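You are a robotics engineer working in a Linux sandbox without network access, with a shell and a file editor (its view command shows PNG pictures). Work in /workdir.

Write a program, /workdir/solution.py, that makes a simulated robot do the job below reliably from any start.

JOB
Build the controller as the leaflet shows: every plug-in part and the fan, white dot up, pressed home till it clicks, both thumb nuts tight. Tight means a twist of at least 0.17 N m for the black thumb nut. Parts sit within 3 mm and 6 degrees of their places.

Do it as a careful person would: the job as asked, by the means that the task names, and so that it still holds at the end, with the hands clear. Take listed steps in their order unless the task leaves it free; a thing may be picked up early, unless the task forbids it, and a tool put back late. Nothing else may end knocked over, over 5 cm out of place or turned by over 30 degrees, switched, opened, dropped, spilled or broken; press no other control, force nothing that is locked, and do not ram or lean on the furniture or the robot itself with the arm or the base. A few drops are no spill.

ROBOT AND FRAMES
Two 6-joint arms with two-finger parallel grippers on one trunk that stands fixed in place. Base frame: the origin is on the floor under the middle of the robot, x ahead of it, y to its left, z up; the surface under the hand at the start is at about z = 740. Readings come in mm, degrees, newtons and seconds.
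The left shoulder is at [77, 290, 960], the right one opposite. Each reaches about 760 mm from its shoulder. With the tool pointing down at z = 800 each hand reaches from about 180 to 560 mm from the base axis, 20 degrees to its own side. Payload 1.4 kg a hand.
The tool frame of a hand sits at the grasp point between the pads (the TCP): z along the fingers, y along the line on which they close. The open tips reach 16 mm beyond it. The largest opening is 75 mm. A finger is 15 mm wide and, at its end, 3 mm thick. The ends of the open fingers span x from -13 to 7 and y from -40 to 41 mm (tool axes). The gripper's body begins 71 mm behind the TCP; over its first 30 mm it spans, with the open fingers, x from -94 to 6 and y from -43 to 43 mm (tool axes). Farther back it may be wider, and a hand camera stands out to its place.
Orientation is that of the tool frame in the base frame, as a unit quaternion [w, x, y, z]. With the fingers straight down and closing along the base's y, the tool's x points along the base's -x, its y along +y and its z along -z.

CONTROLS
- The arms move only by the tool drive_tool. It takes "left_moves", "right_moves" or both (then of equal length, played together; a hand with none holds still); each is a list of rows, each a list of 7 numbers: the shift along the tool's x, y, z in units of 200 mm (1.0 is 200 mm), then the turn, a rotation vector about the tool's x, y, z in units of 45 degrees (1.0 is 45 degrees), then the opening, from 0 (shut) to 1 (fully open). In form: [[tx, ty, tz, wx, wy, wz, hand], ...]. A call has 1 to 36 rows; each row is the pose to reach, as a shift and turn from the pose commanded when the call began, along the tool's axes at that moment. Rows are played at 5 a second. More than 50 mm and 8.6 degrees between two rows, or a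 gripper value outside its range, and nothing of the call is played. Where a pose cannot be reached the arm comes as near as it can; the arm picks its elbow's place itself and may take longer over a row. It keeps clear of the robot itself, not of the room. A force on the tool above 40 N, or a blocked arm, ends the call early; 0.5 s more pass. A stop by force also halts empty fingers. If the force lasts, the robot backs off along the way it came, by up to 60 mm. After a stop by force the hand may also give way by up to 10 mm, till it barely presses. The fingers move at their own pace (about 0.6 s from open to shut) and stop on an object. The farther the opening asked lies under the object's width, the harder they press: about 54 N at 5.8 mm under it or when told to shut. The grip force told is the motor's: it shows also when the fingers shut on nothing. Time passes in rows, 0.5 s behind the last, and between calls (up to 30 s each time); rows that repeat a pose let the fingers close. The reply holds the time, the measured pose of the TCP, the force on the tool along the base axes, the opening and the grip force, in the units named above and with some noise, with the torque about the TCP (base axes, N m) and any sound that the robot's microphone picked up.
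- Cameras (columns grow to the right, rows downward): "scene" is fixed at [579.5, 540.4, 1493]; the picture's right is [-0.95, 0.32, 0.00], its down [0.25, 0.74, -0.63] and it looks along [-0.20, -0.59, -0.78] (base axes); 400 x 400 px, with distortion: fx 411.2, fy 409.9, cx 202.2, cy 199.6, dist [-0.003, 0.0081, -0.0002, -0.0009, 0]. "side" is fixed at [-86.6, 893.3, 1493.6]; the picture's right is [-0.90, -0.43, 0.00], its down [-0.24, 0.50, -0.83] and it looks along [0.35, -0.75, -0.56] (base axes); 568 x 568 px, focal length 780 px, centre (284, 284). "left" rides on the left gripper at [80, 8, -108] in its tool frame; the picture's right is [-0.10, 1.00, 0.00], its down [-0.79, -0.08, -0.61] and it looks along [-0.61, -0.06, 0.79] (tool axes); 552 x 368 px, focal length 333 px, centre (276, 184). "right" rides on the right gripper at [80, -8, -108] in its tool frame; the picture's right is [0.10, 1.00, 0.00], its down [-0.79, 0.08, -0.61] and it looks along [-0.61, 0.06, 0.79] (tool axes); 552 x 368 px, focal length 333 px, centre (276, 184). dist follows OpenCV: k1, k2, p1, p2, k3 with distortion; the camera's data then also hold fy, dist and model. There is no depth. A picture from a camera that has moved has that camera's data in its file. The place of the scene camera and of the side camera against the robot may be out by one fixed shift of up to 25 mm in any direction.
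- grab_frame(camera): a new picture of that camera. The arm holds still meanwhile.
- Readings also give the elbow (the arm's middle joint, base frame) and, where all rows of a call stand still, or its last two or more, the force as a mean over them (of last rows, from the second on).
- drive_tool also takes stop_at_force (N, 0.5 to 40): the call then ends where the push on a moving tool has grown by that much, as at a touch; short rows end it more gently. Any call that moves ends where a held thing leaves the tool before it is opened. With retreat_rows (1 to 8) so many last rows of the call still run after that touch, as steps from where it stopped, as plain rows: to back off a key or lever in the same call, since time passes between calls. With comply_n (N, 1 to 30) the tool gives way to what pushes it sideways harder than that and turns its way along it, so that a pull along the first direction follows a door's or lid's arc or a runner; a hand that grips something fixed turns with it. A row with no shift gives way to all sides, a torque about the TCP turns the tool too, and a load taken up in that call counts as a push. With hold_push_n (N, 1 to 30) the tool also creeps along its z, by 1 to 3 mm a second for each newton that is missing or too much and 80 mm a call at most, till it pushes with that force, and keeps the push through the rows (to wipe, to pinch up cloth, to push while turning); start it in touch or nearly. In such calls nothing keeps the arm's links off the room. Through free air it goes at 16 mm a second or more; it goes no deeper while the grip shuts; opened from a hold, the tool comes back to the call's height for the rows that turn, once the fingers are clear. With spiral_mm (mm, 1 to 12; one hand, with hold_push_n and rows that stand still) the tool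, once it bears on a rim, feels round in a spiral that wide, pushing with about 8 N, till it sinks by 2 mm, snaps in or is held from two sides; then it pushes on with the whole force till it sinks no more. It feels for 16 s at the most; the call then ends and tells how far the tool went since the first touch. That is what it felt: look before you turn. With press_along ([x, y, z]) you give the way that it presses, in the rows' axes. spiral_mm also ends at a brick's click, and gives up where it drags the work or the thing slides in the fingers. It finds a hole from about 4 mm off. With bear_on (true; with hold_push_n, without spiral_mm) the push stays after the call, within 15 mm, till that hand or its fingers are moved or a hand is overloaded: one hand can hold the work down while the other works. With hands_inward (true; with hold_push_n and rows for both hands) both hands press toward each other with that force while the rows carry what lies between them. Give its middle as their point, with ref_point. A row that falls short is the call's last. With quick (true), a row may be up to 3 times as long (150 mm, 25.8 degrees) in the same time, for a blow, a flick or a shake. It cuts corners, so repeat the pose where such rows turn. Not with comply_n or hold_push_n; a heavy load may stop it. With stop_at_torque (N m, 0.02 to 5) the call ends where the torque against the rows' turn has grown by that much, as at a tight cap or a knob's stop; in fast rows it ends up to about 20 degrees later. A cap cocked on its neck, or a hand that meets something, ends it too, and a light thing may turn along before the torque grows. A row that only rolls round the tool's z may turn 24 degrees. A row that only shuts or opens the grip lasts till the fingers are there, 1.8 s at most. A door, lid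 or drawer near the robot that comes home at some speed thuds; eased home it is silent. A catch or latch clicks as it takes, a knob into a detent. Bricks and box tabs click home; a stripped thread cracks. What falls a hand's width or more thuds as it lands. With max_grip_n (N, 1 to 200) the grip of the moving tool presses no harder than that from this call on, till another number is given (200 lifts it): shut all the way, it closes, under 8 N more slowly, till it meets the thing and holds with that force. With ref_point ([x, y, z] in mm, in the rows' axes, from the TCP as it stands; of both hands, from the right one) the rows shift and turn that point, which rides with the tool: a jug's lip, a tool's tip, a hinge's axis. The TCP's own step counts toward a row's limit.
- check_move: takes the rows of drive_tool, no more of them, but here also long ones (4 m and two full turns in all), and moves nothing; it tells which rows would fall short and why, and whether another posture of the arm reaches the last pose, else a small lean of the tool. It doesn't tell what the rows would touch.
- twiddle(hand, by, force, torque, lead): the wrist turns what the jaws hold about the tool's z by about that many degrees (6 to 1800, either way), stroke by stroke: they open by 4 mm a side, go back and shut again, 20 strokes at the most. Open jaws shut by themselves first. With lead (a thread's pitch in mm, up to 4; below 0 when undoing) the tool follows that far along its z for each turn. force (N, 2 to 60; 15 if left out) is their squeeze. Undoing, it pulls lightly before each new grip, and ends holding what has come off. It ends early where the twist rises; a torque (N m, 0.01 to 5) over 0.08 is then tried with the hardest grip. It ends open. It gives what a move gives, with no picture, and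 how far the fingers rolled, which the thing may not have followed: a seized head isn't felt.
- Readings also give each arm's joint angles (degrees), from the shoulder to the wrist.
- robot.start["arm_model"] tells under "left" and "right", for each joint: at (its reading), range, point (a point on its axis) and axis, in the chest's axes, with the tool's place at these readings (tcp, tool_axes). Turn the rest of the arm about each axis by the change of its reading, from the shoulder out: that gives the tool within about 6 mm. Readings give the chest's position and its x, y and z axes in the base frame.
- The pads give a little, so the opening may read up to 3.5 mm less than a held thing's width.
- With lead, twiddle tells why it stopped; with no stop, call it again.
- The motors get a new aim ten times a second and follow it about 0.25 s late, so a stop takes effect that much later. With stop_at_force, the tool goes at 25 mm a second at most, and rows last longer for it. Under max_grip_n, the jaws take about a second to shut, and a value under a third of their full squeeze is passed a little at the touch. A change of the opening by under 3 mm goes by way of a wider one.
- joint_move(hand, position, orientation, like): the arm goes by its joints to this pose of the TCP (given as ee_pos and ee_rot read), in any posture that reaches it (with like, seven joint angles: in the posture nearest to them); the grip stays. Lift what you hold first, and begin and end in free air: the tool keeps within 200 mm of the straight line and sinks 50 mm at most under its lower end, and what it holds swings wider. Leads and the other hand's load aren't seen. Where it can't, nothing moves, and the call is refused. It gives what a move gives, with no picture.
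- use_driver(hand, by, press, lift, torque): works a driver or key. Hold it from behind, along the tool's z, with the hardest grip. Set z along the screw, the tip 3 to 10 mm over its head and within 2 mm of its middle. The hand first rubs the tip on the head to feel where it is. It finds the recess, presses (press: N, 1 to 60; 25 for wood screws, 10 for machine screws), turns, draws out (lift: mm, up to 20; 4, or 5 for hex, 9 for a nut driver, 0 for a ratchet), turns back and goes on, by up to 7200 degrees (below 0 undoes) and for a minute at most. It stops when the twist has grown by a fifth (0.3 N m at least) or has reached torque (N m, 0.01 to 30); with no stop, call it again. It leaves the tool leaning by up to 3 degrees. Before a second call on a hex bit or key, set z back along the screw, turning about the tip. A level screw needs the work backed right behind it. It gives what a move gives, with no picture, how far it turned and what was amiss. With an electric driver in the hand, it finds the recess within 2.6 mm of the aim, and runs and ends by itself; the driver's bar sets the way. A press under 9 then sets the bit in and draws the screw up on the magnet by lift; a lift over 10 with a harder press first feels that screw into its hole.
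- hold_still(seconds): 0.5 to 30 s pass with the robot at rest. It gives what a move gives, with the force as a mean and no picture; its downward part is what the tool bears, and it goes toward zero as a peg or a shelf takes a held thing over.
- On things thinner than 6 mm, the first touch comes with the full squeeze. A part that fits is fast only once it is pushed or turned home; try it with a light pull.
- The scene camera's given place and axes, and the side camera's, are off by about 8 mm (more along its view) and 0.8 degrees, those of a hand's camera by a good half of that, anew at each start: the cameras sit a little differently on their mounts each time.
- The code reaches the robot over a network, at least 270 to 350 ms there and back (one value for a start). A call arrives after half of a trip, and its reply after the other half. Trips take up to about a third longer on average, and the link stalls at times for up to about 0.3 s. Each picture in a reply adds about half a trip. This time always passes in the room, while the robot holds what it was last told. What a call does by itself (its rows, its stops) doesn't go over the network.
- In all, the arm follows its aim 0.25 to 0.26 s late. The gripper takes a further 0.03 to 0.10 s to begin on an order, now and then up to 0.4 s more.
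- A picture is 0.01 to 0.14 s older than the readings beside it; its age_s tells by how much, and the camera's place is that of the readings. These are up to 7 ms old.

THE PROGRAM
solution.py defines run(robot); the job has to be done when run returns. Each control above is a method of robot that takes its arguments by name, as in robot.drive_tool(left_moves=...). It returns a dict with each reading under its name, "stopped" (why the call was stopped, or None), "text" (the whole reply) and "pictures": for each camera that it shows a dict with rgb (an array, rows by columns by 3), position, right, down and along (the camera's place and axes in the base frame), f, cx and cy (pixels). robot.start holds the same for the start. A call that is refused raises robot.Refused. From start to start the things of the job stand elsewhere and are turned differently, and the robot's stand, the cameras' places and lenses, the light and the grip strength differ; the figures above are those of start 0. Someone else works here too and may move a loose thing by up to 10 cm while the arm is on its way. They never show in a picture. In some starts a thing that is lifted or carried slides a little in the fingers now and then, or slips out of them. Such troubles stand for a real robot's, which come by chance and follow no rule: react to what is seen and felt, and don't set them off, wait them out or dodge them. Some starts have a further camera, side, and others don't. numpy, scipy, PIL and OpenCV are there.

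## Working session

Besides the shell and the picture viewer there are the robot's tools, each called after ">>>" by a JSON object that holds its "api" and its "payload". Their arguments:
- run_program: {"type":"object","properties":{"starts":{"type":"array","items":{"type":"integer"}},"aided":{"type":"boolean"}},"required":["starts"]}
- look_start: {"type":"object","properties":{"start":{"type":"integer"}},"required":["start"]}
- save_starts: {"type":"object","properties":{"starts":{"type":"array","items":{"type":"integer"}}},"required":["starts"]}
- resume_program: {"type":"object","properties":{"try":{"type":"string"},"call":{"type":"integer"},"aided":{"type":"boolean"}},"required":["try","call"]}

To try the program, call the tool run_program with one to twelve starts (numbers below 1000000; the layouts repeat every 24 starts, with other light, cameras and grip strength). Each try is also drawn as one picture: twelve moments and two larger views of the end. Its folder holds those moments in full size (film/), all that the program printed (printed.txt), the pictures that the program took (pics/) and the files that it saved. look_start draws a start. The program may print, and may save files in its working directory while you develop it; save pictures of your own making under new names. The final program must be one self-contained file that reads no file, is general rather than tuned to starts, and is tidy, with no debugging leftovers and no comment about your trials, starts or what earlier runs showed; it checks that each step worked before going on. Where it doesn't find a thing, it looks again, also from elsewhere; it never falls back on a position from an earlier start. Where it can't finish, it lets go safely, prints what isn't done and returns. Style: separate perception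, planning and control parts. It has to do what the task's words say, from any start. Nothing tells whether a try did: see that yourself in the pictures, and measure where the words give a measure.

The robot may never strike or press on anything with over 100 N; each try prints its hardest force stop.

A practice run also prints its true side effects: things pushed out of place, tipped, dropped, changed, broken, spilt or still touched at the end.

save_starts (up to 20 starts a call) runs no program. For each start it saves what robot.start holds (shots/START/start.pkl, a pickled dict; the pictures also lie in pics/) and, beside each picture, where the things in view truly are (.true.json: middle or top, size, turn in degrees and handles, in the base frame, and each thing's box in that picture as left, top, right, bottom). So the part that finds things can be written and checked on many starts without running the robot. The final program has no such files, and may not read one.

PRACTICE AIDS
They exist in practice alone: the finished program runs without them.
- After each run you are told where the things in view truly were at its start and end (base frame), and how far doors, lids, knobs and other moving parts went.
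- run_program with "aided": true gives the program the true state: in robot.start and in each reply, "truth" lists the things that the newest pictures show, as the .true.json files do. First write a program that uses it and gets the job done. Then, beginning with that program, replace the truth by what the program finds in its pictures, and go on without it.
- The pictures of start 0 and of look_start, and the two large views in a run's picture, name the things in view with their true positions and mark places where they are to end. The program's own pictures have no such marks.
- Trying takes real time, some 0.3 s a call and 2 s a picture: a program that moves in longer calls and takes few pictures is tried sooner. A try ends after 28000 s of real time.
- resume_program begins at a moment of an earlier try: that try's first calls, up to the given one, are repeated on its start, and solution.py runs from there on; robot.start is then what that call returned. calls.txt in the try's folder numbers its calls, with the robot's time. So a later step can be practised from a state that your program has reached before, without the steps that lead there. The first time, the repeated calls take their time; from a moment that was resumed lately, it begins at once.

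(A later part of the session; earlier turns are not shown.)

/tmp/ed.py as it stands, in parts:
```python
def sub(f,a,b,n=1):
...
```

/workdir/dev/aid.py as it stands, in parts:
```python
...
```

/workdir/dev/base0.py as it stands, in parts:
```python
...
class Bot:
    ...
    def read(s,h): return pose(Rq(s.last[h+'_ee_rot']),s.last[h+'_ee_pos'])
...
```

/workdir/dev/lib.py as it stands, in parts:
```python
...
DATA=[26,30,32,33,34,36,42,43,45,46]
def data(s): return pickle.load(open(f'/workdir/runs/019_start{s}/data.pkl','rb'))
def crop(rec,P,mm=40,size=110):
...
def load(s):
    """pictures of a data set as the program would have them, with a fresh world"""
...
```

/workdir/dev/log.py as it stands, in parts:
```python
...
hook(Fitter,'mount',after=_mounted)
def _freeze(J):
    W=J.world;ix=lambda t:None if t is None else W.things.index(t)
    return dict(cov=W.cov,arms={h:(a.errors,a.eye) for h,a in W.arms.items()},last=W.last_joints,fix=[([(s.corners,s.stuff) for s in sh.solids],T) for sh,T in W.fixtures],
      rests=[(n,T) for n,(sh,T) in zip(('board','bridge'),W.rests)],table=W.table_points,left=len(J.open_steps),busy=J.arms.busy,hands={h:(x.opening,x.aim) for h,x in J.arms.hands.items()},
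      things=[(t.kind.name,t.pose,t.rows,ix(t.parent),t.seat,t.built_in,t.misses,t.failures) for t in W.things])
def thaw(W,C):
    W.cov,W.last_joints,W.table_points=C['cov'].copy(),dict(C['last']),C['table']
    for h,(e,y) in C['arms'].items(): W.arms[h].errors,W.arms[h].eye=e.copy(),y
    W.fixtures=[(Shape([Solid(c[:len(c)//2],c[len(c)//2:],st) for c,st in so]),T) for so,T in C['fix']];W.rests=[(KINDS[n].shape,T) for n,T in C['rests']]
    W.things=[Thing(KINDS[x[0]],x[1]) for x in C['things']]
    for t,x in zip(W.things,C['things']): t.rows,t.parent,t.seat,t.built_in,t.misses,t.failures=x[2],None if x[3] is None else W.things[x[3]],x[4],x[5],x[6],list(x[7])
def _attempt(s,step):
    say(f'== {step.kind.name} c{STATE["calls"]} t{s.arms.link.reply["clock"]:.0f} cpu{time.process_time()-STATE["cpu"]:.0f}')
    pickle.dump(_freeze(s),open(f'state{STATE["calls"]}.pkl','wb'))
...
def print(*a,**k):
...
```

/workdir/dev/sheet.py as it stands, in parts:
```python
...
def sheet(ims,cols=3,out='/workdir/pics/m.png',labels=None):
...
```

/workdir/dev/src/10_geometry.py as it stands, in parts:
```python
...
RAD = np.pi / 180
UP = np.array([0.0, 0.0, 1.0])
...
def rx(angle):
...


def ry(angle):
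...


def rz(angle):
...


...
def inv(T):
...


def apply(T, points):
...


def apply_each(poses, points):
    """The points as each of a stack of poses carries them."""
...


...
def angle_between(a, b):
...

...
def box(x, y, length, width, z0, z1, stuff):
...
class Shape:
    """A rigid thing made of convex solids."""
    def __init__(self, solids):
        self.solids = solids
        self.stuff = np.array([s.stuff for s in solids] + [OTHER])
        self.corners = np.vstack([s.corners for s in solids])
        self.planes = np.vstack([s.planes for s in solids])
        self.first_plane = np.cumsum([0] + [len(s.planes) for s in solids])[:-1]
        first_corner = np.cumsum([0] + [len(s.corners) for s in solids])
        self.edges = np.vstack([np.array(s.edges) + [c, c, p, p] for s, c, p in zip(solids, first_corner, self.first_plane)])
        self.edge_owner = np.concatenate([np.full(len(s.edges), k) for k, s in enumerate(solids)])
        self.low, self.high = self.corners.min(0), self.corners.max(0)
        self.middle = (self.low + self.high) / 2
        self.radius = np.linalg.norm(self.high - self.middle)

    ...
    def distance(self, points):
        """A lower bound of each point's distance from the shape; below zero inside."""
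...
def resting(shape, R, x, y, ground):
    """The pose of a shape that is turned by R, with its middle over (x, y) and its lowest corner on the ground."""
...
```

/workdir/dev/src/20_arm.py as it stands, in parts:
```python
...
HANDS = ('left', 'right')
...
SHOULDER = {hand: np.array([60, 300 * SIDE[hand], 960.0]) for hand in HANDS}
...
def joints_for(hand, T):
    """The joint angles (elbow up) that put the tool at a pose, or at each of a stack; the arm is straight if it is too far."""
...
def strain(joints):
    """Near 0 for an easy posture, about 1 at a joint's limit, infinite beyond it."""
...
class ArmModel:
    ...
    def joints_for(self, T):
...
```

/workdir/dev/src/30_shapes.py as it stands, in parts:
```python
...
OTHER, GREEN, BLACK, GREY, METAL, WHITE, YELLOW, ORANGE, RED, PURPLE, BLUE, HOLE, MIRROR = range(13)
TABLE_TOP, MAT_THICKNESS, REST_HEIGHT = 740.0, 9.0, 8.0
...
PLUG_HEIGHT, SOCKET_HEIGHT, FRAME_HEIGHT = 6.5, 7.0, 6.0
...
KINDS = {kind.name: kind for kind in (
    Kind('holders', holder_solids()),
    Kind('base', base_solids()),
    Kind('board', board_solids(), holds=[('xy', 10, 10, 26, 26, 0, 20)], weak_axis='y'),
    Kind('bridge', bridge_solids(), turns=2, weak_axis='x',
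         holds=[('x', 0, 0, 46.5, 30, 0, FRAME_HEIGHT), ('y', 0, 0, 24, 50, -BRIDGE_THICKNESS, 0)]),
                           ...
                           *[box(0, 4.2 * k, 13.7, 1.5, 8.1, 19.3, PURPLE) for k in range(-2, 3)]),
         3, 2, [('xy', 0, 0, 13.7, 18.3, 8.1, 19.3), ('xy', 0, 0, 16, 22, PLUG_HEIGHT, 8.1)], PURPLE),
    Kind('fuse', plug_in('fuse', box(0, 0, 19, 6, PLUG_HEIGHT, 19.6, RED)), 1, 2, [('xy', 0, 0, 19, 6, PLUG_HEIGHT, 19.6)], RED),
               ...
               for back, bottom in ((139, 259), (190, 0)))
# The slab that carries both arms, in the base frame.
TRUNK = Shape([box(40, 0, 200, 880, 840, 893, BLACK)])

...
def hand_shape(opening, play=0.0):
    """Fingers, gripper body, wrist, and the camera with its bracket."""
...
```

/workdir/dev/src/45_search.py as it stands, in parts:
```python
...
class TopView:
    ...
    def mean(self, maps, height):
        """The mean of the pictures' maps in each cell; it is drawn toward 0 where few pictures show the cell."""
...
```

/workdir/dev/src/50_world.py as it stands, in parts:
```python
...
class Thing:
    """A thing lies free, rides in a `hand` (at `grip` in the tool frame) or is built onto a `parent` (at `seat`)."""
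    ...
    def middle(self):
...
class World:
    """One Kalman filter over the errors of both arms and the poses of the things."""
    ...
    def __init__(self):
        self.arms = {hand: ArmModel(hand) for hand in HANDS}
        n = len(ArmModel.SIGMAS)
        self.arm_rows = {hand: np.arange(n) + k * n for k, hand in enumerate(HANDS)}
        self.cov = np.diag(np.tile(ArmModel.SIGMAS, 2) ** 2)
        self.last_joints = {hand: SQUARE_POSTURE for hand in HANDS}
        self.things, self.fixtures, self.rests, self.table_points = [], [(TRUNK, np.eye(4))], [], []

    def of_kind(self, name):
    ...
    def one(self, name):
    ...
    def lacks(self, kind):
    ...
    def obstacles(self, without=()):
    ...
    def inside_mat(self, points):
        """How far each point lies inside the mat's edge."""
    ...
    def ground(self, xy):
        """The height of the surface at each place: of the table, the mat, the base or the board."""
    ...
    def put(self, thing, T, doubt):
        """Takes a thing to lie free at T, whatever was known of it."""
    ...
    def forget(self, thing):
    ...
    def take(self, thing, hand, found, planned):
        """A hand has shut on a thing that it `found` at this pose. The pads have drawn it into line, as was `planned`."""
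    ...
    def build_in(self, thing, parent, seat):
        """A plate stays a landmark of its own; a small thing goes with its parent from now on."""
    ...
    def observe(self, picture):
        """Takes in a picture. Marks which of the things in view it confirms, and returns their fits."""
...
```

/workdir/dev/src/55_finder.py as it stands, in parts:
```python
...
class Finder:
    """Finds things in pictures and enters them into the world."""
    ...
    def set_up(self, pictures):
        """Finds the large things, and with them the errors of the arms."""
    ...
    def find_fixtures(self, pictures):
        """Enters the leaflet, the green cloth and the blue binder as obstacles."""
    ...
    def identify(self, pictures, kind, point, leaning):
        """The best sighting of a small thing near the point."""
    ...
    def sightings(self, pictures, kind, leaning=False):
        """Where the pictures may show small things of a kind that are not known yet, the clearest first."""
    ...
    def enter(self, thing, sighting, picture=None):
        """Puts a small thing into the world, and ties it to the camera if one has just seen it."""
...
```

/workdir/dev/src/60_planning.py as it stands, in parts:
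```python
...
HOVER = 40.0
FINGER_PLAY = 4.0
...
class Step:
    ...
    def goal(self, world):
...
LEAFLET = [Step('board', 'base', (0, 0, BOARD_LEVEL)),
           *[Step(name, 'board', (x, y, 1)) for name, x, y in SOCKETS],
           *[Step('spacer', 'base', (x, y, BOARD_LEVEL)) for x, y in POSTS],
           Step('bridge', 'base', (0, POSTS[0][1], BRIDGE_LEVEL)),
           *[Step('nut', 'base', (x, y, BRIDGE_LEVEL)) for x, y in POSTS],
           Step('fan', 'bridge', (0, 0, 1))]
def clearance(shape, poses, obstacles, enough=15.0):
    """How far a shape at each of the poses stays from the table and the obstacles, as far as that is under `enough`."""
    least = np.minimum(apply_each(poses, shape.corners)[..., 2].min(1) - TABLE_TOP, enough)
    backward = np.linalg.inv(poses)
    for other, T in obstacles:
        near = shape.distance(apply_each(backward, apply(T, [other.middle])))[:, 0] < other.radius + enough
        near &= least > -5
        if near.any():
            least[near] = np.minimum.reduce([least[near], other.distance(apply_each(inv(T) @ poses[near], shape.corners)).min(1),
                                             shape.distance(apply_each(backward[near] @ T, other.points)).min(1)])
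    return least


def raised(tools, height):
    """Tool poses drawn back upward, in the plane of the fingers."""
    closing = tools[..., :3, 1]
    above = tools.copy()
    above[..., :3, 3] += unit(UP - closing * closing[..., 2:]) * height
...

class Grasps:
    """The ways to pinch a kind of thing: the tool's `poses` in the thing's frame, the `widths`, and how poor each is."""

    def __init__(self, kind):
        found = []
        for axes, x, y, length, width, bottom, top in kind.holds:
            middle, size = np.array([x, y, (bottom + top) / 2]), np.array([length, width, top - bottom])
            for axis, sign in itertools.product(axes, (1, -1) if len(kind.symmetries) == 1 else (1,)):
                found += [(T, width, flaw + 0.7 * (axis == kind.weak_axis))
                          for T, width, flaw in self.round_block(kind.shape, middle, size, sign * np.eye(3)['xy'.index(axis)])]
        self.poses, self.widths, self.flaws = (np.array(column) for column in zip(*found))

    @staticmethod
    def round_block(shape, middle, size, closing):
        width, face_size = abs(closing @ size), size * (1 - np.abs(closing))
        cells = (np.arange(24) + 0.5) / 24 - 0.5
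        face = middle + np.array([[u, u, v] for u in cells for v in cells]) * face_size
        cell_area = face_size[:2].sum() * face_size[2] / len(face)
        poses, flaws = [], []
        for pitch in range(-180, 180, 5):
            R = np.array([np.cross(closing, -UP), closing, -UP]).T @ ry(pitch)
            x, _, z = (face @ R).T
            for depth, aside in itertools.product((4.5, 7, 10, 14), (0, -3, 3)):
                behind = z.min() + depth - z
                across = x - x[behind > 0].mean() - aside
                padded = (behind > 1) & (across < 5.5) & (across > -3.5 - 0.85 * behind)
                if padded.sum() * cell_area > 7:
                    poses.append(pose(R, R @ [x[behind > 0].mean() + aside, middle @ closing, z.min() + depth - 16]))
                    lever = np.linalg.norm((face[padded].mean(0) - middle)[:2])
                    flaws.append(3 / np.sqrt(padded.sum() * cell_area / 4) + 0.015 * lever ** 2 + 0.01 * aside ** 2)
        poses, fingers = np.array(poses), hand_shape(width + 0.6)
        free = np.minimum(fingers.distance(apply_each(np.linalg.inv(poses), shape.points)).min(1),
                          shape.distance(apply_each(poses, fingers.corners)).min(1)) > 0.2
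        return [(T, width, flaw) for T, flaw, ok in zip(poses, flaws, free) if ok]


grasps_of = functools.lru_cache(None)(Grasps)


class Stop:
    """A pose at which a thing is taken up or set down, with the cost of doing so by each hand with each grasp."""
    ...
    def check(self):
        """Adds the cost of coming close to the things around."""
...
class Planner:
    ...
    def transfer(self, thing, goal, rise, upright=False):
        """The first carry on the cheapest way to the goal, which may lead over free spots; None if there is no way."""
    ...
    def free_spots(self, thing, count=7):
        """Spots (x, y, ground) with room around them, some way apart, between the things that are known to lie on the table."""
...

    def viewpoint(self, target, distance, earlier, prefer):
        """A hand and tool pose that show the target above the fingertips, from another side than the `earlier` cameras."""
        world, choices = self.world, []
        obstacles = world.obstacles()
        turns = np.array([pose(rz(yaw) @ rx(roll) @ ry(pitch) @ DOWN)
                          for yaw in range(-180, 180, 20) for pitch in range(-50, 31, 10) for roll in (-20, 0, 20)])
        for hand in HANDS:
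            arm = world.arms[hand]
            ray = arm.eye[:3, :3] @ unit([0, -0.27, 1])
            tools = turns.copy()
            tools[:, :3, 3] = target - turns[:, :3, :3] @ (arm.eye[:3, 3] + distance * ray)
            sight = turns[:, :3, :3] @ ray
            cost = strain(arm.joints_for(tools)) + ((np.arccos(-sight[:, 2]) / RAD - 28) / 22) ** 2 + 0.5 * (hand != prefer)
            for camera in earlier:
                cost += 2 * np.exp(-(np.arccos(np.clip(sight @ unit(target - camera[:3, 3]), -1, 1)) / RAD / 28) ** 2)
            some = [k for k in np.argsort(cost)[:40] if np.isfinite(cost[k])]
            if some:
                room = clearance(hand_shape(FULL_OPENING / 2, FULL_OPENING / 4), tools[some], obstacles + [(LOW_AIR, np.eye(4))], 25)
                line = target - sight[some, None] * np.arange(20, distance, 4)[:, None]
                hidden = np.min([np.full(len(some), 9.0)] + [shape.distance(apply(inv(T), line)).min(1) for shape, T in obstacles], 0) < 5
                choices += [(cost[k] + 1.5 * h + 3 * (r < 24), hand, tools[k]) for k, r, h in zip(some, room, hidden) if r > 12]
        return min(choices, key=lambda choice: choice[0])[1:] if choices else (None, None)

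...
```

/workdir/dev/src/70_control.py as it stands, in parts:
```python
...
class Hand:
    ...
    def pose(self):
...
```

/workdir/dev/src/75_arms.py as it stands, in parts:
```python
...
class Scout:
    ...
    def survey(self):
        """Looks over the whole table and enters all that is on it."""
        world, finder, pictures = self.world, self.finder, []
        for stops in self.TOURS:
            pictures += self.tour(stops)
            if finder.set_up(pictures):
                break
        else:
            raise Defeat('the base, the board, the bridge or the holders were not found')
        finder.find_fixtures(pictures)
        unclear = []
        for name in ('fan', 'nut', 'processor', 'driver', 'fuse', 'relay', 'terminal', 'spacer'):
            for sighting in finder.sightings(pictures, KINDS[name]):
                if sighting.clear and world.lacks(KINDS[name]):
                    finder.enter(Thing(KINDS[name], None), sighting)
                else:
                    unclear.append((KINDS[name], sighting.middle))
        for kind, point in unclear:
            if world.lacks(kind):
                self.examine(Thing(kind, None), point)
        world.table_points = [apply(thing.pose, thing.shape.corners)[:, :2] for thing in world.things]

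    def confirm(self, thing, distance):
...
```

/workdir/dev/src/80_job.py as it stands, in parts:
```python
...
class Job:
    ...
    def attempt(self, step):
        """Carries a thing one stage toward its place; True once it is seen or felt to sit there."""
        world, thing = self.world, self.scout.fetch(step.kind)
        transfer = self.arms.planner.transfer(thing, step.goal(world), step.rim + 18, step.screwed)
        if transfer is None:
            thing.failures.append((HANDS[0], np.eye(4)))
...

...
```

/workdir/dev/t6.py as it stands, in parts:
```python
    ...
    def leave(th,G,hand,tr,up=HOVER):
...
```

```bash
cd /workdir; cat > dev/q1.py <<'E'
# builds worlds (with close views) from the recorded data sets and stores them
from lib import *
exec(open('/workdir/dev/log.py').read().split('def _freeze')[1].join(['def _freeze','']).split('def _attempt')[0])
class J: pass
for s in [int(a) for a in sys.argv[1:]] or DATA:
    D,W,P=load(s);F=Finder(W)
    for p in P[:12]: W.observe(p)
    F.set_up(P[:12]);F.find_fixtures(P[:12])
    for n in ('fan','nut','processor','driver','fuse','relay','terminal','spacer'):
        for si in F.sightings(P[:12],KINDS[n]):
            if si.clear and W.lacks(KINDS[n]): F.enter(Thing(KINDS[n],None),si)
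    for a,b in zip(P[12::2],P[13::2]):
        k=KINDS[a.tag[0]];G=W.one('base').pose@inv(dict(D['world'])['base']);pt=apply(G,a.tag[1])
        th=min(W.of_kind(k.name),key=lambda t:np.linalg.norm(t.middle-pt),default=None)
        if th is None or np.linalg.norm(th.middle-pt)>30: th=Thing(k,None);old=None
        else: old=th.pose;W.forget(th)
        for p in(a,b): W.observe(p)
        si=F.identify([a,b],k,pt,True)
        if si.clear: F.enter(th,si,b)
        else:
            print(s,k.name,'unclear',si.merit)
            if old is not None: W.put(th,old,np.eye(6))
    W.table_points=[apply(t.pose,t.shape.corners)[:,:2] for t in W.things]
    j=J();j.world=W;j.open_steps=LEAFLET;j.arms=J();j.arms.busy='left';j.arms.hands={}
    pickle.dump(_freeze(j),open(f'/workdir/dev/w{s}.pkl','wb'));print(s,len(W.things),flush=True)
E
cat > dev/q2.py <<'E'
# plans the whole job offline in stored worlds
from lib import *
exec(open('/workdir/dev/log.py').read().split('def _freeze')[1].join(['def _freeze','']).split('def _attempt')[0])
def plan(name,verbose=False):
    C=pickle.load(open(name,'rb'));W=World();thaw(W,C);W.fixtures[0]=(TRUNK,np.eye(4));PL=Planner(W);t0=time.time()
    for step in LEAFLET[-C['left']:]:
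        loose=[t for t in W.of_kind(step.kind.name) if not t.built_in]
        if not loose: print('  missing',step.kind.name);continue
        th=loose[0]
        for k in range(5):
            t=time.time();tr=PL.transfer(th,step.goal(W),step.rim+18,step.screwed);t=time.time()-t
            if tr is None: print('  NO WAY',th.kind.name,th.middle.round(),'tilt %.0f'%angle_between(th.pose[:3,2],UP));break
            T=th.pose@tr.take@tr.grasp;E=tr.target@tr.leave@tr.grasp;q=W.arms[tr.hand].joints_for(np.array([T,E]))
            room=[clearance(hand_shape(tr.width,FINGER_PLAY),X[None],W.obstacles([th]),8)[0] for X in(T,E)]
            if verbose or not tr.final or k or strain(q).max()>1.2 or min(room)<0:
                print(f'  {th.kind.name} {th.middle.round()} tilt{angle_between(th.pose[:3,2],UP):.0f} {tr.hand} w{tr.width} lean{angle_between(T[:3,2],-UP):.0f}/{angle_between(E[:3,2],-UP):.0f} strain{strain(q).round(1)} room{np.round(room,1)}',
                  'final' if tr.final else f'-> {tr.target[:3,3].round()} tilt{angle_between(tr.target[:3,2],UP):.0f}',f'{t:.0f}s')
            th.pose=tr.target@tr.leave
            if tr.final: break
        th.pose=step.goal(W);W.build_in(th,W.one(step.parent),step.seat)
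    print(name,f'{time.time()-t0:.0f}s',flush=True)
if __name__=='__main__':
    for s in sys.argv[1:] or DATA: plan(f'/workdir/dev/w{s}.pkl' if str(s).isdigit() else s)
E
(python3 dev/q1.py 26 30 32 33 34 & python3 dev/q1.py 36 42 43 45 46; wait); (python3 dev/q2.py 26 30 32 33 34 > /tmp/a.txt & python3 dev/q2.py 36 42 43 45 46 > /tmp/b.txt; wait); cat /tmp/a.txt /tmp/b.txt
```

```text
36 fan unclear 0
36 17
26 17
30 driver unclear 0
30 17
42 nut unclear 0.7799002373069721
42 fuse unclear 0.3517448654254569
42 17
32 17
43 processor unclear 0.7270451319404104
43 16
33 terminal unclear 0
33 17
45 17
34 driver unclear 0.20298946481410157
34 17
46 spacer unclear 0
46 17
Still running in the background as job /tmp/bash_jobs.1000/5402d719a416 (pid 5017).
```

```bash
cat /tmp/a.txt /tmp/b.txt; ps aux | grep q2 | head -4; ls /tmp/bash_jobs.1000/5402d719a416
```

```text
  NO WAY processor [636. 103. 755.] tilt 21
/workdir/dev/w26.pkl 109s
  processor [324. 242. 749.] tilt0 left w52.0 lean10/10 strain[0.1 0. ] room[4.4 4.1] -> [320. -20. 740.] tilt0 13s
  processor [320. -20. 749.] tilt0 left w16.0 lean15/15 strain[0.  0.2] room[8. 4.] final 4s
  nut [ 312. -272.  747.] tilt0 right w23.7 lean0/0 strain[0.1 0. ] room[6.8 6.8] -> [320. -20. 740.] tilt0 33s
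  nut [320. -20. 747.] tilt0 left w23.7 lean0/0 strain[0.  0.1] room[3.8 3.8] final 19s
/workdir/dev/w30.pkl 128s
  processor [628. 138. 758.] tilt0 left w52.0 lean30/30 strain[0.2 0. ] room[-1.5  3.8] -> [330. -10. 740.] tilt0 12s
  processor [330. -10. 749.] tilt0 right w16.0 lean15/15 strain[0.  0.2] room[8. 4.] final 2s
  NO WAY driver [715.  34. 750.] tilt 178
  nut [ 715. -369.  747.] tilt0 right w23.7 lean50/50 strain[0.1 0. ] room[4.6 5. ] -> [350. 130. 740.] tilt0 28s
  nut [350. 130. 747.] tilt0 left w23.7 lean0/0 strain[0.  0.6] room[3.8 3.8] final 14s
/workdir/dev/w32.pkl 119s
  NO WAY processor [580. 225. 758.] tilt 0
/workdir/dev/w33.pkl 102s
  NO WAY terminal [658. 122. 747.] tilt 89
/workdir/dev/w34.pkl 93s
  NO WAY driver [317. 119. 747.] tilt 93
/workdir/dev/w36.pkl 112s
  processor [634. 189. 749.] tilt0 left w52.0 lean30/30 strain[0.1 0.1] room[2.6 2.8] -> [ 220. -140.  740.] tilt0 23s
  processor [ 220. -140.  749.] tilt0 left w16.0 lean10/10 strain[0.1 0.1] room[8. 4.] final 2s
  driver [602.  43. 749.] tilt178 right w22.0 lean50/40 strain[0.1 0.1] room[ 0.4 -0.9] -> [ 240. -260.  748.] tilt90 29s
  driver [ 240. -270.  748.] tilt90 right w18.3 lean35/55 strain[0.3 0.2] room[5.5 1.4] final 2s
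  NO WAY terminal [508. 187. 755.] tilt 91
/workdir/dev/w42.pkl 151s
  missing processor
  nut [ 623. -318.  756.] tilt0 right w23.7 lean25/25 strain[0.1 0. ] room[5.4 4.8] -> [320.  30. 740.] tilt0 41s
  nut [320.  30. 747.] tilt0 right w23.7 lean0/0 strain[0.  0.1] room[3.8 3.8] final 18s
/workdir/dev/w43.pkl 128s
  driver [381. 206. 749.] tilt179 left w22.0 lean36/55 strain[0.  0.1] room[4.6 4. ] -> [ 280. -310.  748.] tilt90 35s
  driver [ 280. -320.  748.] tilt90 right w18.3 lean35/55 strain[0.1 0.2] room[2.8 3.8] final 2s
/workdir/dev/w45.pkl 123s
/workdir/dev/w46.pkl 59s
agent     5228  0.0  0.0   4320  2644 ?        S    23:38   0:00 grep q2
pid
rc
stderr
stdout
waiter
```

```bash
cd /workdir; cat > dev/q3.py <<'E'
from q2 import *
def world(s):
    C=pickle.load(open(f'/workdir/dev/w{s}.pkl','rb'));W=World();thaw(W,C);W.fixtures[0]=(TRUNK,np.eye(4));return W
CASES=[(26,'processor',(636,103)),(32,'driver',(715,34)),(33,'processor',(580,225)),(34,'terminal',(658,122)),(36,'driver',(317,119)),(42,'terminal',(508,187))]
if __name__=='__main__':
  ims=[]
  for s,n,xy in CASES:
    W=world(s);th=min(W.of_kind(n),key=lambda t:np.linalg.norm(t.middle[:2]-xy));b=W.one('board');b.pose=LEAFLET[0].goal(W)
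    S=Stop(W,th,th.pose);ok=np.isfinite(S.costs).any(0);print(s,n,'axes',th.pose[:3,:3].T.round(2).tolist(),'grasps',ok.size,'reachable',ok.sum())
    for w in np.unique(S.grasps.widths):
        m=ok&(S.grasps.widths==w)
        if m.any():
            per=[clearance(hand_shape(w,FINGER_PLAY),S.tools[m],[o],8) for o in W.obstacles([th])];room=np.min(per,0);k=room.argmax()
            names=[t.kind.name for t in W.things if t is not th]+['fix%d'%i for i in range(len(W.fixtures))]+['mat']
            print('   w',w,m.sum(),'best room %.1f'%room[k],'lean %.0f'%angle_between(S.tools[m][k][:3,2],-UP),[(a,round(p[k],1)) for a,p in zip(names,per) if p[k]<room[k]+1][:4])
    step=next(x for x in LEAFLET if x.kind.name==n);E=Stop(W,th,step.goal(W),step.rim+18).check();print('   end',np.isfinite(E.costs).any(0).sum(),'start',np.isfinite(S.check().costs).any(0).sum(),len(Planner(W).free_spots(th)))
    D=data(s);recs=[r for r in D['recs'] if r['tag'][0]==n and np.linalg.norm(np.array(r['tag'][1][:2])-xy)<40]
    ims+=[crop(r,np.array(r['tag'][1]),55,270) for r in recs[:2]]
  os.remove('/workdir/pics/m.png') if os.path.exists('/workdir/pics/m.png') else 0
  sheet(ims,4,labels=[c[0] for c in CASES for _ in(0,1)])
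E
sed -i '1a import os' dev/q3.py; cd dev; timeout 500 python3 q3.py
```

```text
26 processor axes [[-0.82, -0.49, 0.3], [0.45, -0.87, -0.19], [0.35, -0.02, 0.94]] grasps 3380 reachable 18
   w 16.0 7 best room 2.7 lean 53 [('holders', np.float64(2.7))]
   w 22.0 9 best room -3.6 lean 53 [('holders', np.float64(-3.6))]
   w 52.0 2 best room -14.5 lean 56 [('fix2', np.float64(-14.5))]
   end 403 start 4 3
32 driver axes [[0.99, -0.16, -0.04], [-0.16, -0.99, -0.01], [-0.03, 0.01, -1.0]] grasps 4228 reachable 0
   end 712 start 0 3
33 processor axes [[0.97, -0.26, -0.0], [0.26, 0.97, -0.0], [0.0, 0.0, 1.0]] grasps 3380 reachable 275
   w 16.0 53 best room 6.9 lean 15 [('holders', np.float64(6.9))]
   w 22.0 106 best room -0.8 lean 30 [('holders', np.float64(-0.8))]
   w 52.0 116 best room 2.6 lean 20 [('holders', np.float64(2.8)), ('mat', np.float64(2.6))]
   end 650 start 180 0
34 terminal axes [[-0.06, 1.0, 0.01], [-0.01, -0.01, 1.0], [1.0, 0.06, 0.01]] grasps 3456 reachable 46
   w 16.0 46 best room 7.3 lean 36 [('holders', np.float64(7.3)), ('board', np.float64(7.3)), ('base', np.float64(7.3)), ('bridge', np.float64(7.3))]
   end 693 start 35 6
36 driver axes [[0.05, -0.0, -1.0], [-0.12, -0.99, -0.0], [-0.99, 0.12, -0.05]] grasps 4228 reachable 357
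   w 18.3 103 best room -3.3 lean 53 [('spacer', np.float64(-3.3))]
   w 22.0 254 best room 2.0 lean 7 [('spacer', np.float64(2.0))]
   end 785 start 41 5
42 terminal axes [[-0.07, 1.0, 0.02], [0.01, -0.02, 1.0], [1.0, 0.07, -0.01]] grasps 3456 reachable 144
   w 16.0 144 best room 5.1 lean 44 [('holders', np.float64(5.3)), ('mat', np.float64(5.1))]
   end 705 start 123 5
```

View /workdir/pics/m.png

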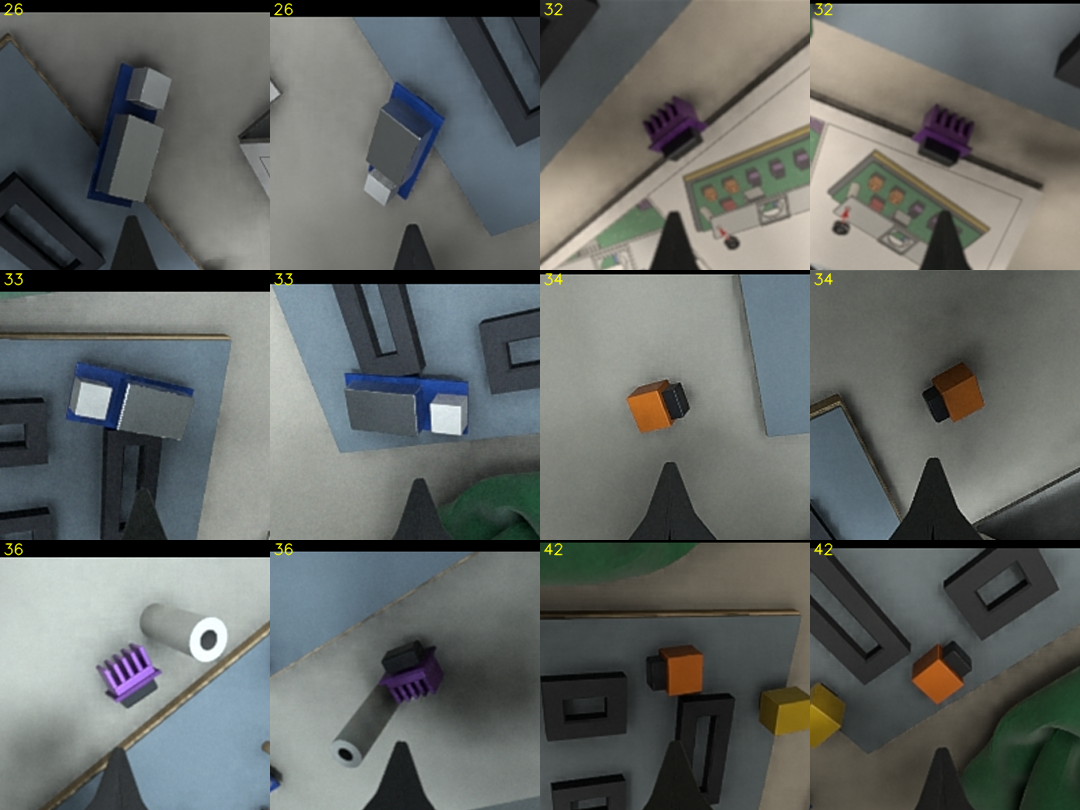

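```bash
cd /workdir/dev; python3 - <<'E'
from ed import sub
s=open('src/60_planning.py').read()
a,b=s.index('class Grasps:'),s.index('    def viewpoint(')
s=s[:a]+'''class Grasps:
    """The ways to pinch a kind of thing: the tool's `poses` in the thing's frame, the `widths`, and how poor each is.

    Grasps with the same rotation form a group, for which its leader stands in rough reckonings."""

    def __init__(self, kind):
        found = []
        for axes, x, y, length, width, bottom, top in kind.holds:
            middle, size = np.array([x, y, (bottom + top) / 2]), np.array([length, width, top - bottom])
            for axis, sign in itertools.product(axes, (1, -1) if len(kind.symmetries) == 1 else (1,)):
                found += [(T, width, flaw + 0.7 * (axis == kind.weak_axis))
                          for T, width, flaw in self.round_block(kind.shape, middle, size, sign * np.eye(3)['xy'.index(axis)])]
        self.poses, self.widths, self.flaws = (np.array(column) for column in zip(*sorted(found, key=lambda grasp: grasp[2])))
        rotations = np.round(self.poses[:, :3, :3].reshape(-1, 9) * 100).astype(int)
        _, self.leaders, self.groups = np.unique(rotations, axis=0, return_index=True, return_inverse=True)

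    @staticmethod
    def round_block(shape, middle, size, closing):
        width, face_size = abs(closing @ size), size * (1 - np.abs(closing))
        cells = (np.arange(24) + 0.5) / 24 - 0.5
        face = middle + np.array([[u, u, v] for u in cells for v in cells]) * face_size
        cell_area = face_size[:2].sum() * face_size[2] / len(face)
        poses, flaws = [], []
        for pitch in range(-180, 180, 5):
            R = np.array([np.cross(closing, -UP), closing, -UP]).T @ ry(pitch)
            x, _, z = (face @ R).T
            for depth, aside in itertools.product((4.5, 7, 10, 14), (0, -3, 3)):
                behind = z.min() + depth - z
                across = x - x[behind > 0].mean() - aside
                padded = (behind > 1) & (across < 5.5) & (across > -3.5 - 0.85 * behind)
                if padded.sum() * cell_area > 7:
                    poses.append(pose(R, R @ [x[behind > 0].mean() + aside, middle @ closing, z.min() + depth - 16]))
                    lever = np.linalg.norm((face[padded].mean(0) - middle)[:2])
                    flaws.append(3 / np.sqrt(padded.sum() * cell_area / 4) + 0.015 * lever ** 2 + 0.01 * aside ** 2)
        poses, fingers = np.array(poses), hand_shape(width + 0.6)
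        free = np.minimum(fingers.distance(apply_each(np.linalg.inv(poses), shape.points)).min(1),
                          shape.distance(apply_each(poses, fingers.corners)).min(1)) > 0.2
        return [(T, width, flaw) for T, flaw, ok in zip(poses, flaws, free) if ok]


grasps_of = functools.lru_cache(None)(Grasps)


@functools.lru_cache(64)
def above_ground(kind, up):
    """Which grasps, under each symmetry, come from above when `up` (in the thing's frame) points upward."""
    grasps, up = grasps_of(kind), np.array(up)
    ups = np.einsum('j,sgjk->sgk', up, (kind.symmetries[:, None] @ grasps.poses)[..., :3, :])
    lowest = (ups[..., :3] @ hand_shape(16).corners.T).min(-1) + ups[..., 3] - (kind.shape.corners @ up).min()
    return (ups[..., 2] < -0.4) & (np.abs(ups[..., 1]) < 0.75), lowest > 0.5


class Stop:
    """A pose at which a thing is taken up or set down, with the cost of doing so by each hand with each grasp.

    The costs are rough until it is checked."""

    def __init__(self, world, thing, T, rise=HOVER):
        self.world, self.thing, self.pose, self.rise, self.checked = world, thing, T, rise, False
        self.grasps = grasps_of(thing.kind)
        self.usable, clear = above_ground(thing.kind, tuple(T[2, :3].round(3)))
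        rough = self.posture_costs(self.tools(self.grasps.leaders))[..., self.grasps.groups.ravel()]
        self.costs = np.where(self.usable & clear, rough, np.inf)

    def tools(self, which=slice(None)):
        return (self.pose @ self.thing.kind.symmetries)[:, None] @ self.grasps.poses[which]

    def posture_costs(self, tools):
        strains = [np.maximum(strain(arm.joints_for(tools)), strain(arm.joints_for(raised(tools, self.rise)))) for arm in self.world.arms.values()]
        return (1.5 * np.array(strains) + 2 * (1 + tools[..., 2, 2])).astype(np.float32)

    def check(self):
        """Reckons each grasp, with the cost of coming close to the things around, and of being like one that has failed."""
        tools, obstacles = self.tools(), self.world.obstacles([self.thing])
        self.costs[:], self.checked = np.inf, True
        self.costs[:, self.usable] = self.posture_costs(tools[self.usable])
        for width in np.unique(self.grasps.widths):
            which = np.isfinite(self.costs).any(0) & (self.grasps.widths == width)
            if which.any():
                room = clearance(hand_shape(width, FINGER_PLAY), tools[which], obstacles, 8)
                self.costs[:, which] += np.where(room > -2.5, 3 * np.exp(-room / 1.5), np.inf)
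        for hand, tool in self.thing.failures:
            alike = (tools[..., :3, :3] * tool[:3, :3]).sum((-1, -2)) > 1 + 2 * np.cos(20 * RAD)
            self.costs[HANDS.index(hand)] += 1.5 * (alike & (np.linalg.norm(tools[..., :3, 3] - tool[:3, 3], axis=-1) < 30))
        return self

    def best(self):
        return self.costs.min(1)

    def turn(self, k, grasp):
        """The thing's own symmetry under which this hand has this grasp best."""
        return self.thing.kind.symmetries[self.costs[k, :, grasp].argmin()]


class Transfer:
    """One carry: the hand takes the thing at thing.pose @ take @ grasp and brings it to target @ leave @ grasp."""

    def __init__(self, start, end, k, grasp, final):
        self.thing, self.hand, self.final, self.target = start.thing, HANDS[k], final, end.pose
        self.grasp, self.width = start.grasps.poses[grasp], start.grasps.widths[grasp]
        self.take, self.leave = start.turn(k, grasp), end.turn(k, grasp)


class Planner:
    REGRASP_COST = 3.0

    def __init__(self, world):
        self.world = world

    def transfer(self, thing, step):
        """The first carry on the cheapest way to the step's goal, which may lead over free spots; None if there is no way."""
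        start, end = Stop(self.world, thing, thing.pose).check(), Stop(self.world, thing, step.goal(self.world), step.rim + 18).check()
        grasps, flaws = start.grasps, start.grasps.flaws.astype(np.float32)
        taking, finishing = start.best() + flaws, end.best() + flaws
        if step.screwed:
            upright = (grasps.poses[:, 2, 2] < -0.999) & (np.linalg.norm(grasps.poses[:, :2, 3], axis=1) < 1)
            roll = np.isfinite(end.costs).mean(1)
            finishing += np.where(upright & (roll > 0.25), 8 * (0.63 - roll), np.inf)
        stops = self.way_stations(thing) if np.isfinite(taking.min()) and (taking + finishing).min() > self.REGRASP_COST + 2.5 else []
        costs = np.array([stop.best() for stop in stops], np.float32).reshape((-1,) + taking.shape)
        while True:
            onward, rests = [finishing], []
            for _ in range(3 if stops else 0):
                rests.append((costs + (flaws + onward[-1])).min((1, 2)) + self.REGRASP_COST)
                onward.append((costs + rests[-1][:, None, None]).min(0))
            totals = [(taking + cost).min() for cost in onward]
            if not np.isfinite(min(totals)):
                return None
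            way, here = [], taking
            for level in range(int(np.argmin(totals)), -1, -1):
                k, grasp = np.unravel_index((here + onward[level]).argmin(), here.shape)
                index = (costs[:, k, grasp] + rests[level - 1]).argmin() if level else None
                way.append((index, k, grasp))
                here = costs[index] + flaws if level else None
            unchecked = {index for index, _, _ in way[:-1] if not stops[index].checked}
            if not unchecked:
                index, k, grasp = way[0]
                return Transfer(start, end if index is None else stops[index], k, grasp, index is None)
            for index in unchecked:
                costs[index] = stops[index].check().best()

    def way_stations(self, thing):
        """Ways to set a thing down for a new grip: upright, and also on its side unless it is upright already."""
        kind = thing.kind
        turns = [rz(yaw) for yaw in np.arange(0, 360 / len(kind.symmetries), 30)]
        if thing.pose[2, 2] < 0.7:
            sides = [rx(90)] if len(kind.symmetries) > 2 else [rx(90), rx(-90) if len(kind.symmetries) == 1 else ry(90)]
            turns += [rz(yaw) @ side for side in sides for yaw in range(0, 360, 45)]
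        return [Stop(self.world, thing, resting(thing.shape, R, *spot)) for spot in self.free_spots(thing) for R in turns]

    def free_spots(self, thing, count=8):
        """Spots (x, y, ground) in easy reach, some way apart, with room around them."""
        world, radius = self.world, thing.shape.radius
        grid = np.array(list(itertools.product(range(300, 570, 10), range(-400, 401, 10))))
        spots = np.c_[grid, world.ground(grid)]
        room = np.where(np.abs(world.inside_mat(spots)) > 0.8 * radius + 4, radius + 40, 0)
        for shape, T in world.obstacles([thing]) + world.rests:
            for solid in shape.solids:
                corners = apply(T, solid.corners)
                if corners[:, 2].max() > TABLE_TOP + MAT_THICKNESS + 2:
                    outline = cv2.convexHull(corners[:, :2].astype(np.float32))
                    room = np.minimum(room, [-cv2.pointPolygonTest(outline, spot, True) for spot in grid.tolist()])
        far = np.sort([np.linalg.norm(grid - SHOULDER[hand][:2], axis=1) for hand in HANDS], 0)
        merit = np.where(room > radius + 8, room - 0.06 * np.maximum(far[1] - 480, 0) - 0.2 * np.maximum(far[0] - 450, 0), -np.inf)
        chosen = []
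        while len(chosen) < count and np.isfinite(merit.max()):
            chosen.append(spots[merit.argmax()])
            merit[np.linalg.norm(spots - chosen[-1], axis=1) < 80] = -np.inf
        return chosen

'''+s[b:]
open('src/60_planning.py','w').write(s)
sub('60_planning.py','''        if near.any():
            least[near] = np.minimum.reduce([least[near], other.distance(apply_each(inv(T) @ poses[near], shape.corners)).min(1),
                                             shape.distance(apply_each(backward[near] @ T, other.points)).min(1)])
''','''        if near.any():
            points = apply(T, other.points)
            least[near] = np.minimum(least[near], other.distance(apply(inv(T), corners[near])).min(1))
            for solid, own in zip(shape.solids, np.split(corners[near], shape.first_corner[1:], 1)):
                inside = ((points > own.min((0, 1)) - enough) & (points < own.max((0, 1)) + enough)).all(1)
                if inside.any():
                    planes = (np.array(solid.planes) * [1, 1, 1, -1] @ backward[near]).astype(np.float32)
                    gaps = planes[..., :3] @ points[inside].T.astype(np.float32) + planes[..., 3:]
                    least[near] = np.minimum(least[near], gaps.max(1).min(1))
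''')
sub('60_planning.py','''    least = np.minimum(apply_each(poses, shape.corners)[..., 2].min(1) - TABLE_TOP, enough)
    backward = np.linalg.inv(poses)
''','''    corners, backward = apply_each(poses, shape.corners), np.linalg.inv(poses)
    least = np.minimum(corners[..., 2].min(1) - TABLE_TOP, enough)
''')
sub('10_geometry.py','''        first_corner = np.cumsum([0] + [len(s.corners) for s in solids])
''','''        self.first_corner = np.cumsum([0] + [len(s.corners) for s in solids])[:-1]
''')
sub('10_geometry.py',"zip(solids, first_corner, self.first_plane)","zip(solids, self.first_corner, self.first_plane)")
sub('30_shapes.py','''# The slab that carries both arms, in the base frame.
TRUNK = Shape([box(40, 0, 200, 880, 840, 893, BLACK)])''','''# The slab that carries both arms, with the room that the robot keeps round it, in the base frame.
TRUNK = Shape([box(50, 0, 220, 900, 822, 905, BLACK)])''')
sub('50_world.py',"self.things, self.fixtures, self.rests, self.table_points = [], [(TRUNK, np.eye(4))], [], []","self.things, self.fixtures, self.rests = [], [(TRUNK, np.eye(4))], []")
sub('75_arms.py','''        world.table_points = [apply(thing.pose, thing.shape.corners)[:, :2] for thing in world.things]
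''','')
sub('80_job.py',"planner.transfer(thing, step.goal(world), step.rim + 18, step.screwed)","planner.transfer(thing, step)")
sub('/workdir/dev/q2.py',"PL.transfer(th,step.goal(W),step.rim+18,step.screwed)","PL.transfer(th,step)")
sub('/workdir/dev/log.py',"table=W.table_points,","")
sub('/workdir/dev/log.py',"W.cov,W.last_joints,W.table_points=C['cov'].copy(),dict(C['last']),C['table']","W.cov,W.last_joints=C['cov'].copy(),dict(C['last'])")
sub('/workdir/dev/q1.py',"    W.table_points=[apply(t.pose,t.shape.corners)[:,:2] for t in W.things]\n","")
# plug holds for things that lie on their head
sub('30_shapes.py','''[('xy', 0, 0, 13.7, 18.3, 8.1, 19.3), ('xy', 0, 0, 16, 22, PLUG_HEIGHT, 8.1)], PURPLE),''','''[('xy', 0, 0, 13.7, 18.3, 8.1, 19.3), ('xy', 0, 0, 16, 22, PLUG_HEIGHT, 8.1), ('xy', 0, 0, 8, 16, 0, PLUG_HEIGHT)], PURPLE),''')
E
cd /workdir; (timeout 280 python3 dev/q2.py 26 30 32 33 34 > /tmp/a.txt 2>&1 & timeout 280 python3 dev/q2.py 36 42 43 45 46 > /tmp/b.txt 2>&1; wait); cat /tmp/a.txt /tmp/b.txt
```

```text
  NO WAY processor [636. 103. 755.] tilt 21
/workdir/dev/w26.pkl 39s
  processor [324. 242. 749.] tilt0 left w52.0 lean10/10 strain[0.1 0. ] room[4.4 4.1] -> [300. -20. 740.] tilt0 4s
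  processor [300. -20. 749.] tilt0 left w16.0 lean15/15 strain[0.  0.2] room[8. 4.] final 1s
  nut [ 312. -272.  747.] tilt0 right w23.7 lean5/5 strain[0.1 0. ] room[6.6 6.6] -> [300. -30. 740.] tilt0 10s
  nut [300. -30. 747.] tilt0 left w23.7 lean0/0 strain[0.  0.1] room[3.8 3.8] final 6s
/workdir/dev/w30.pkl 40s
  processor [628. 138. 758.] tilt0 left w52.0 lean30/30 strain[0.2 0. ] room[-1.5  3.8] -> [300. -10. 740.] tilt0 4s
  processor [300. -10. 749.] tilt0 right w16.0 lean15/15 strain[0.  0.2] room[8. 4.] final 1s
  NO WAY driver [715.  34. 750.] tilt 178
  NO WAY nut [ 715. -369.  747.] tilt 0
/workdir/dev/w32.pkl 32s
  processor [580. 225. 758.] tilt0 left w16.0 lean25/25 strain[0.  0.1] room[3.2 8. ] -> [ 300. -190.  740.] tilt0 2s
  processor [ 300. -190.  749.] tilt0 right w16.0 lean0/0 strain[0.2 0. ] room[8.  3.7] final 2s
/workdir/dev/w33.pkl 36s
  terminal [658. 122. 747.] tilt89 left w16.0 lean41/40 strain[0.2 0.3] room[5.3 5. ] -> [292.  82. 746.] tilt90 3s
  terminal [300.  90. 746.] tilt90 left w16.0 lean30/60 strain[0.  0.3] room[5.1 3.5] final 0s
/workdir/dev/w34.pkl 31s
  driver [317. 119. 747.] tilt93 right w22.0 lean2/5 strain[0.4 0.2] room[2.  5.1] -> [ 300. -290.  748.] tilt90 5s
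  driver [ 300. -300.  748.] tilt90 right w18.3 lean35/55 strain[0.1 0.1] room[1.4 2.9] final 1s
/workdir/dev/w36.pkl 43s
  processor [634. 189. 749.] tilt0 left w52.0 lean30/30 strain[0.1 0.1] room[2.6 2.8] -> [380. 380. 740.] tilt0 3s
  processor [380. 380. 749.] tilt0 left w16.0 lean5/5 strain[0.  0.1] room[8.  3.9] final 1s
  driver [602.  43. 749.] tilt178 left w8.0 lean48/40 strain[0.6 0.1] room[1.9 4.8] -> [380. 350. 751.] tilt90 4s
  driver [380. 360. 751.] tilt90 left w13.7 lean35/55 strain[0.  0.1] room[8. 3.] final 1s
  terminal [508. 187. 755.] tilt91 left w16.0 lean14/15 strain[0.  0.1] room[3.2 7.3] -> [380. 349. 746.] tilt90 4s
  terminal [380. 360. 746.] tilt90 left w16.0 lean35/55 strain[0.  0.1] room[4.7 4.2] final 1s
/workdir/dev/w42.pkl 46s
  missing processor
  nut [ 623. -318.  756.] tilt0 right w23.7 lean25/25 strain[0.1 0. ] room[5.4 4.8] -> [300.  30. 740.] tilt0 12s
  nut [300.  30. 747.] tilt0 right w23.7 lean0/0 strain[0.  0.1] room[3.8 3.8] final 6s
/workdir/dev/w43.pkl 43s
  driver [381. 206. 749.] tilt179 left w16.0 lean41/50 strain[0.  0.5] room[4.1 3.5] -> [293. 387. 748.] tilt90 4s
  driver [300. 380. 748.] tilt90 left w18.3 lean35/55 strain[0. 0.] room[2.8 3.8] final 1s
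/workdir/dev/w45.pkl 37s
/workdir/dev/w46.pkl 20s
```

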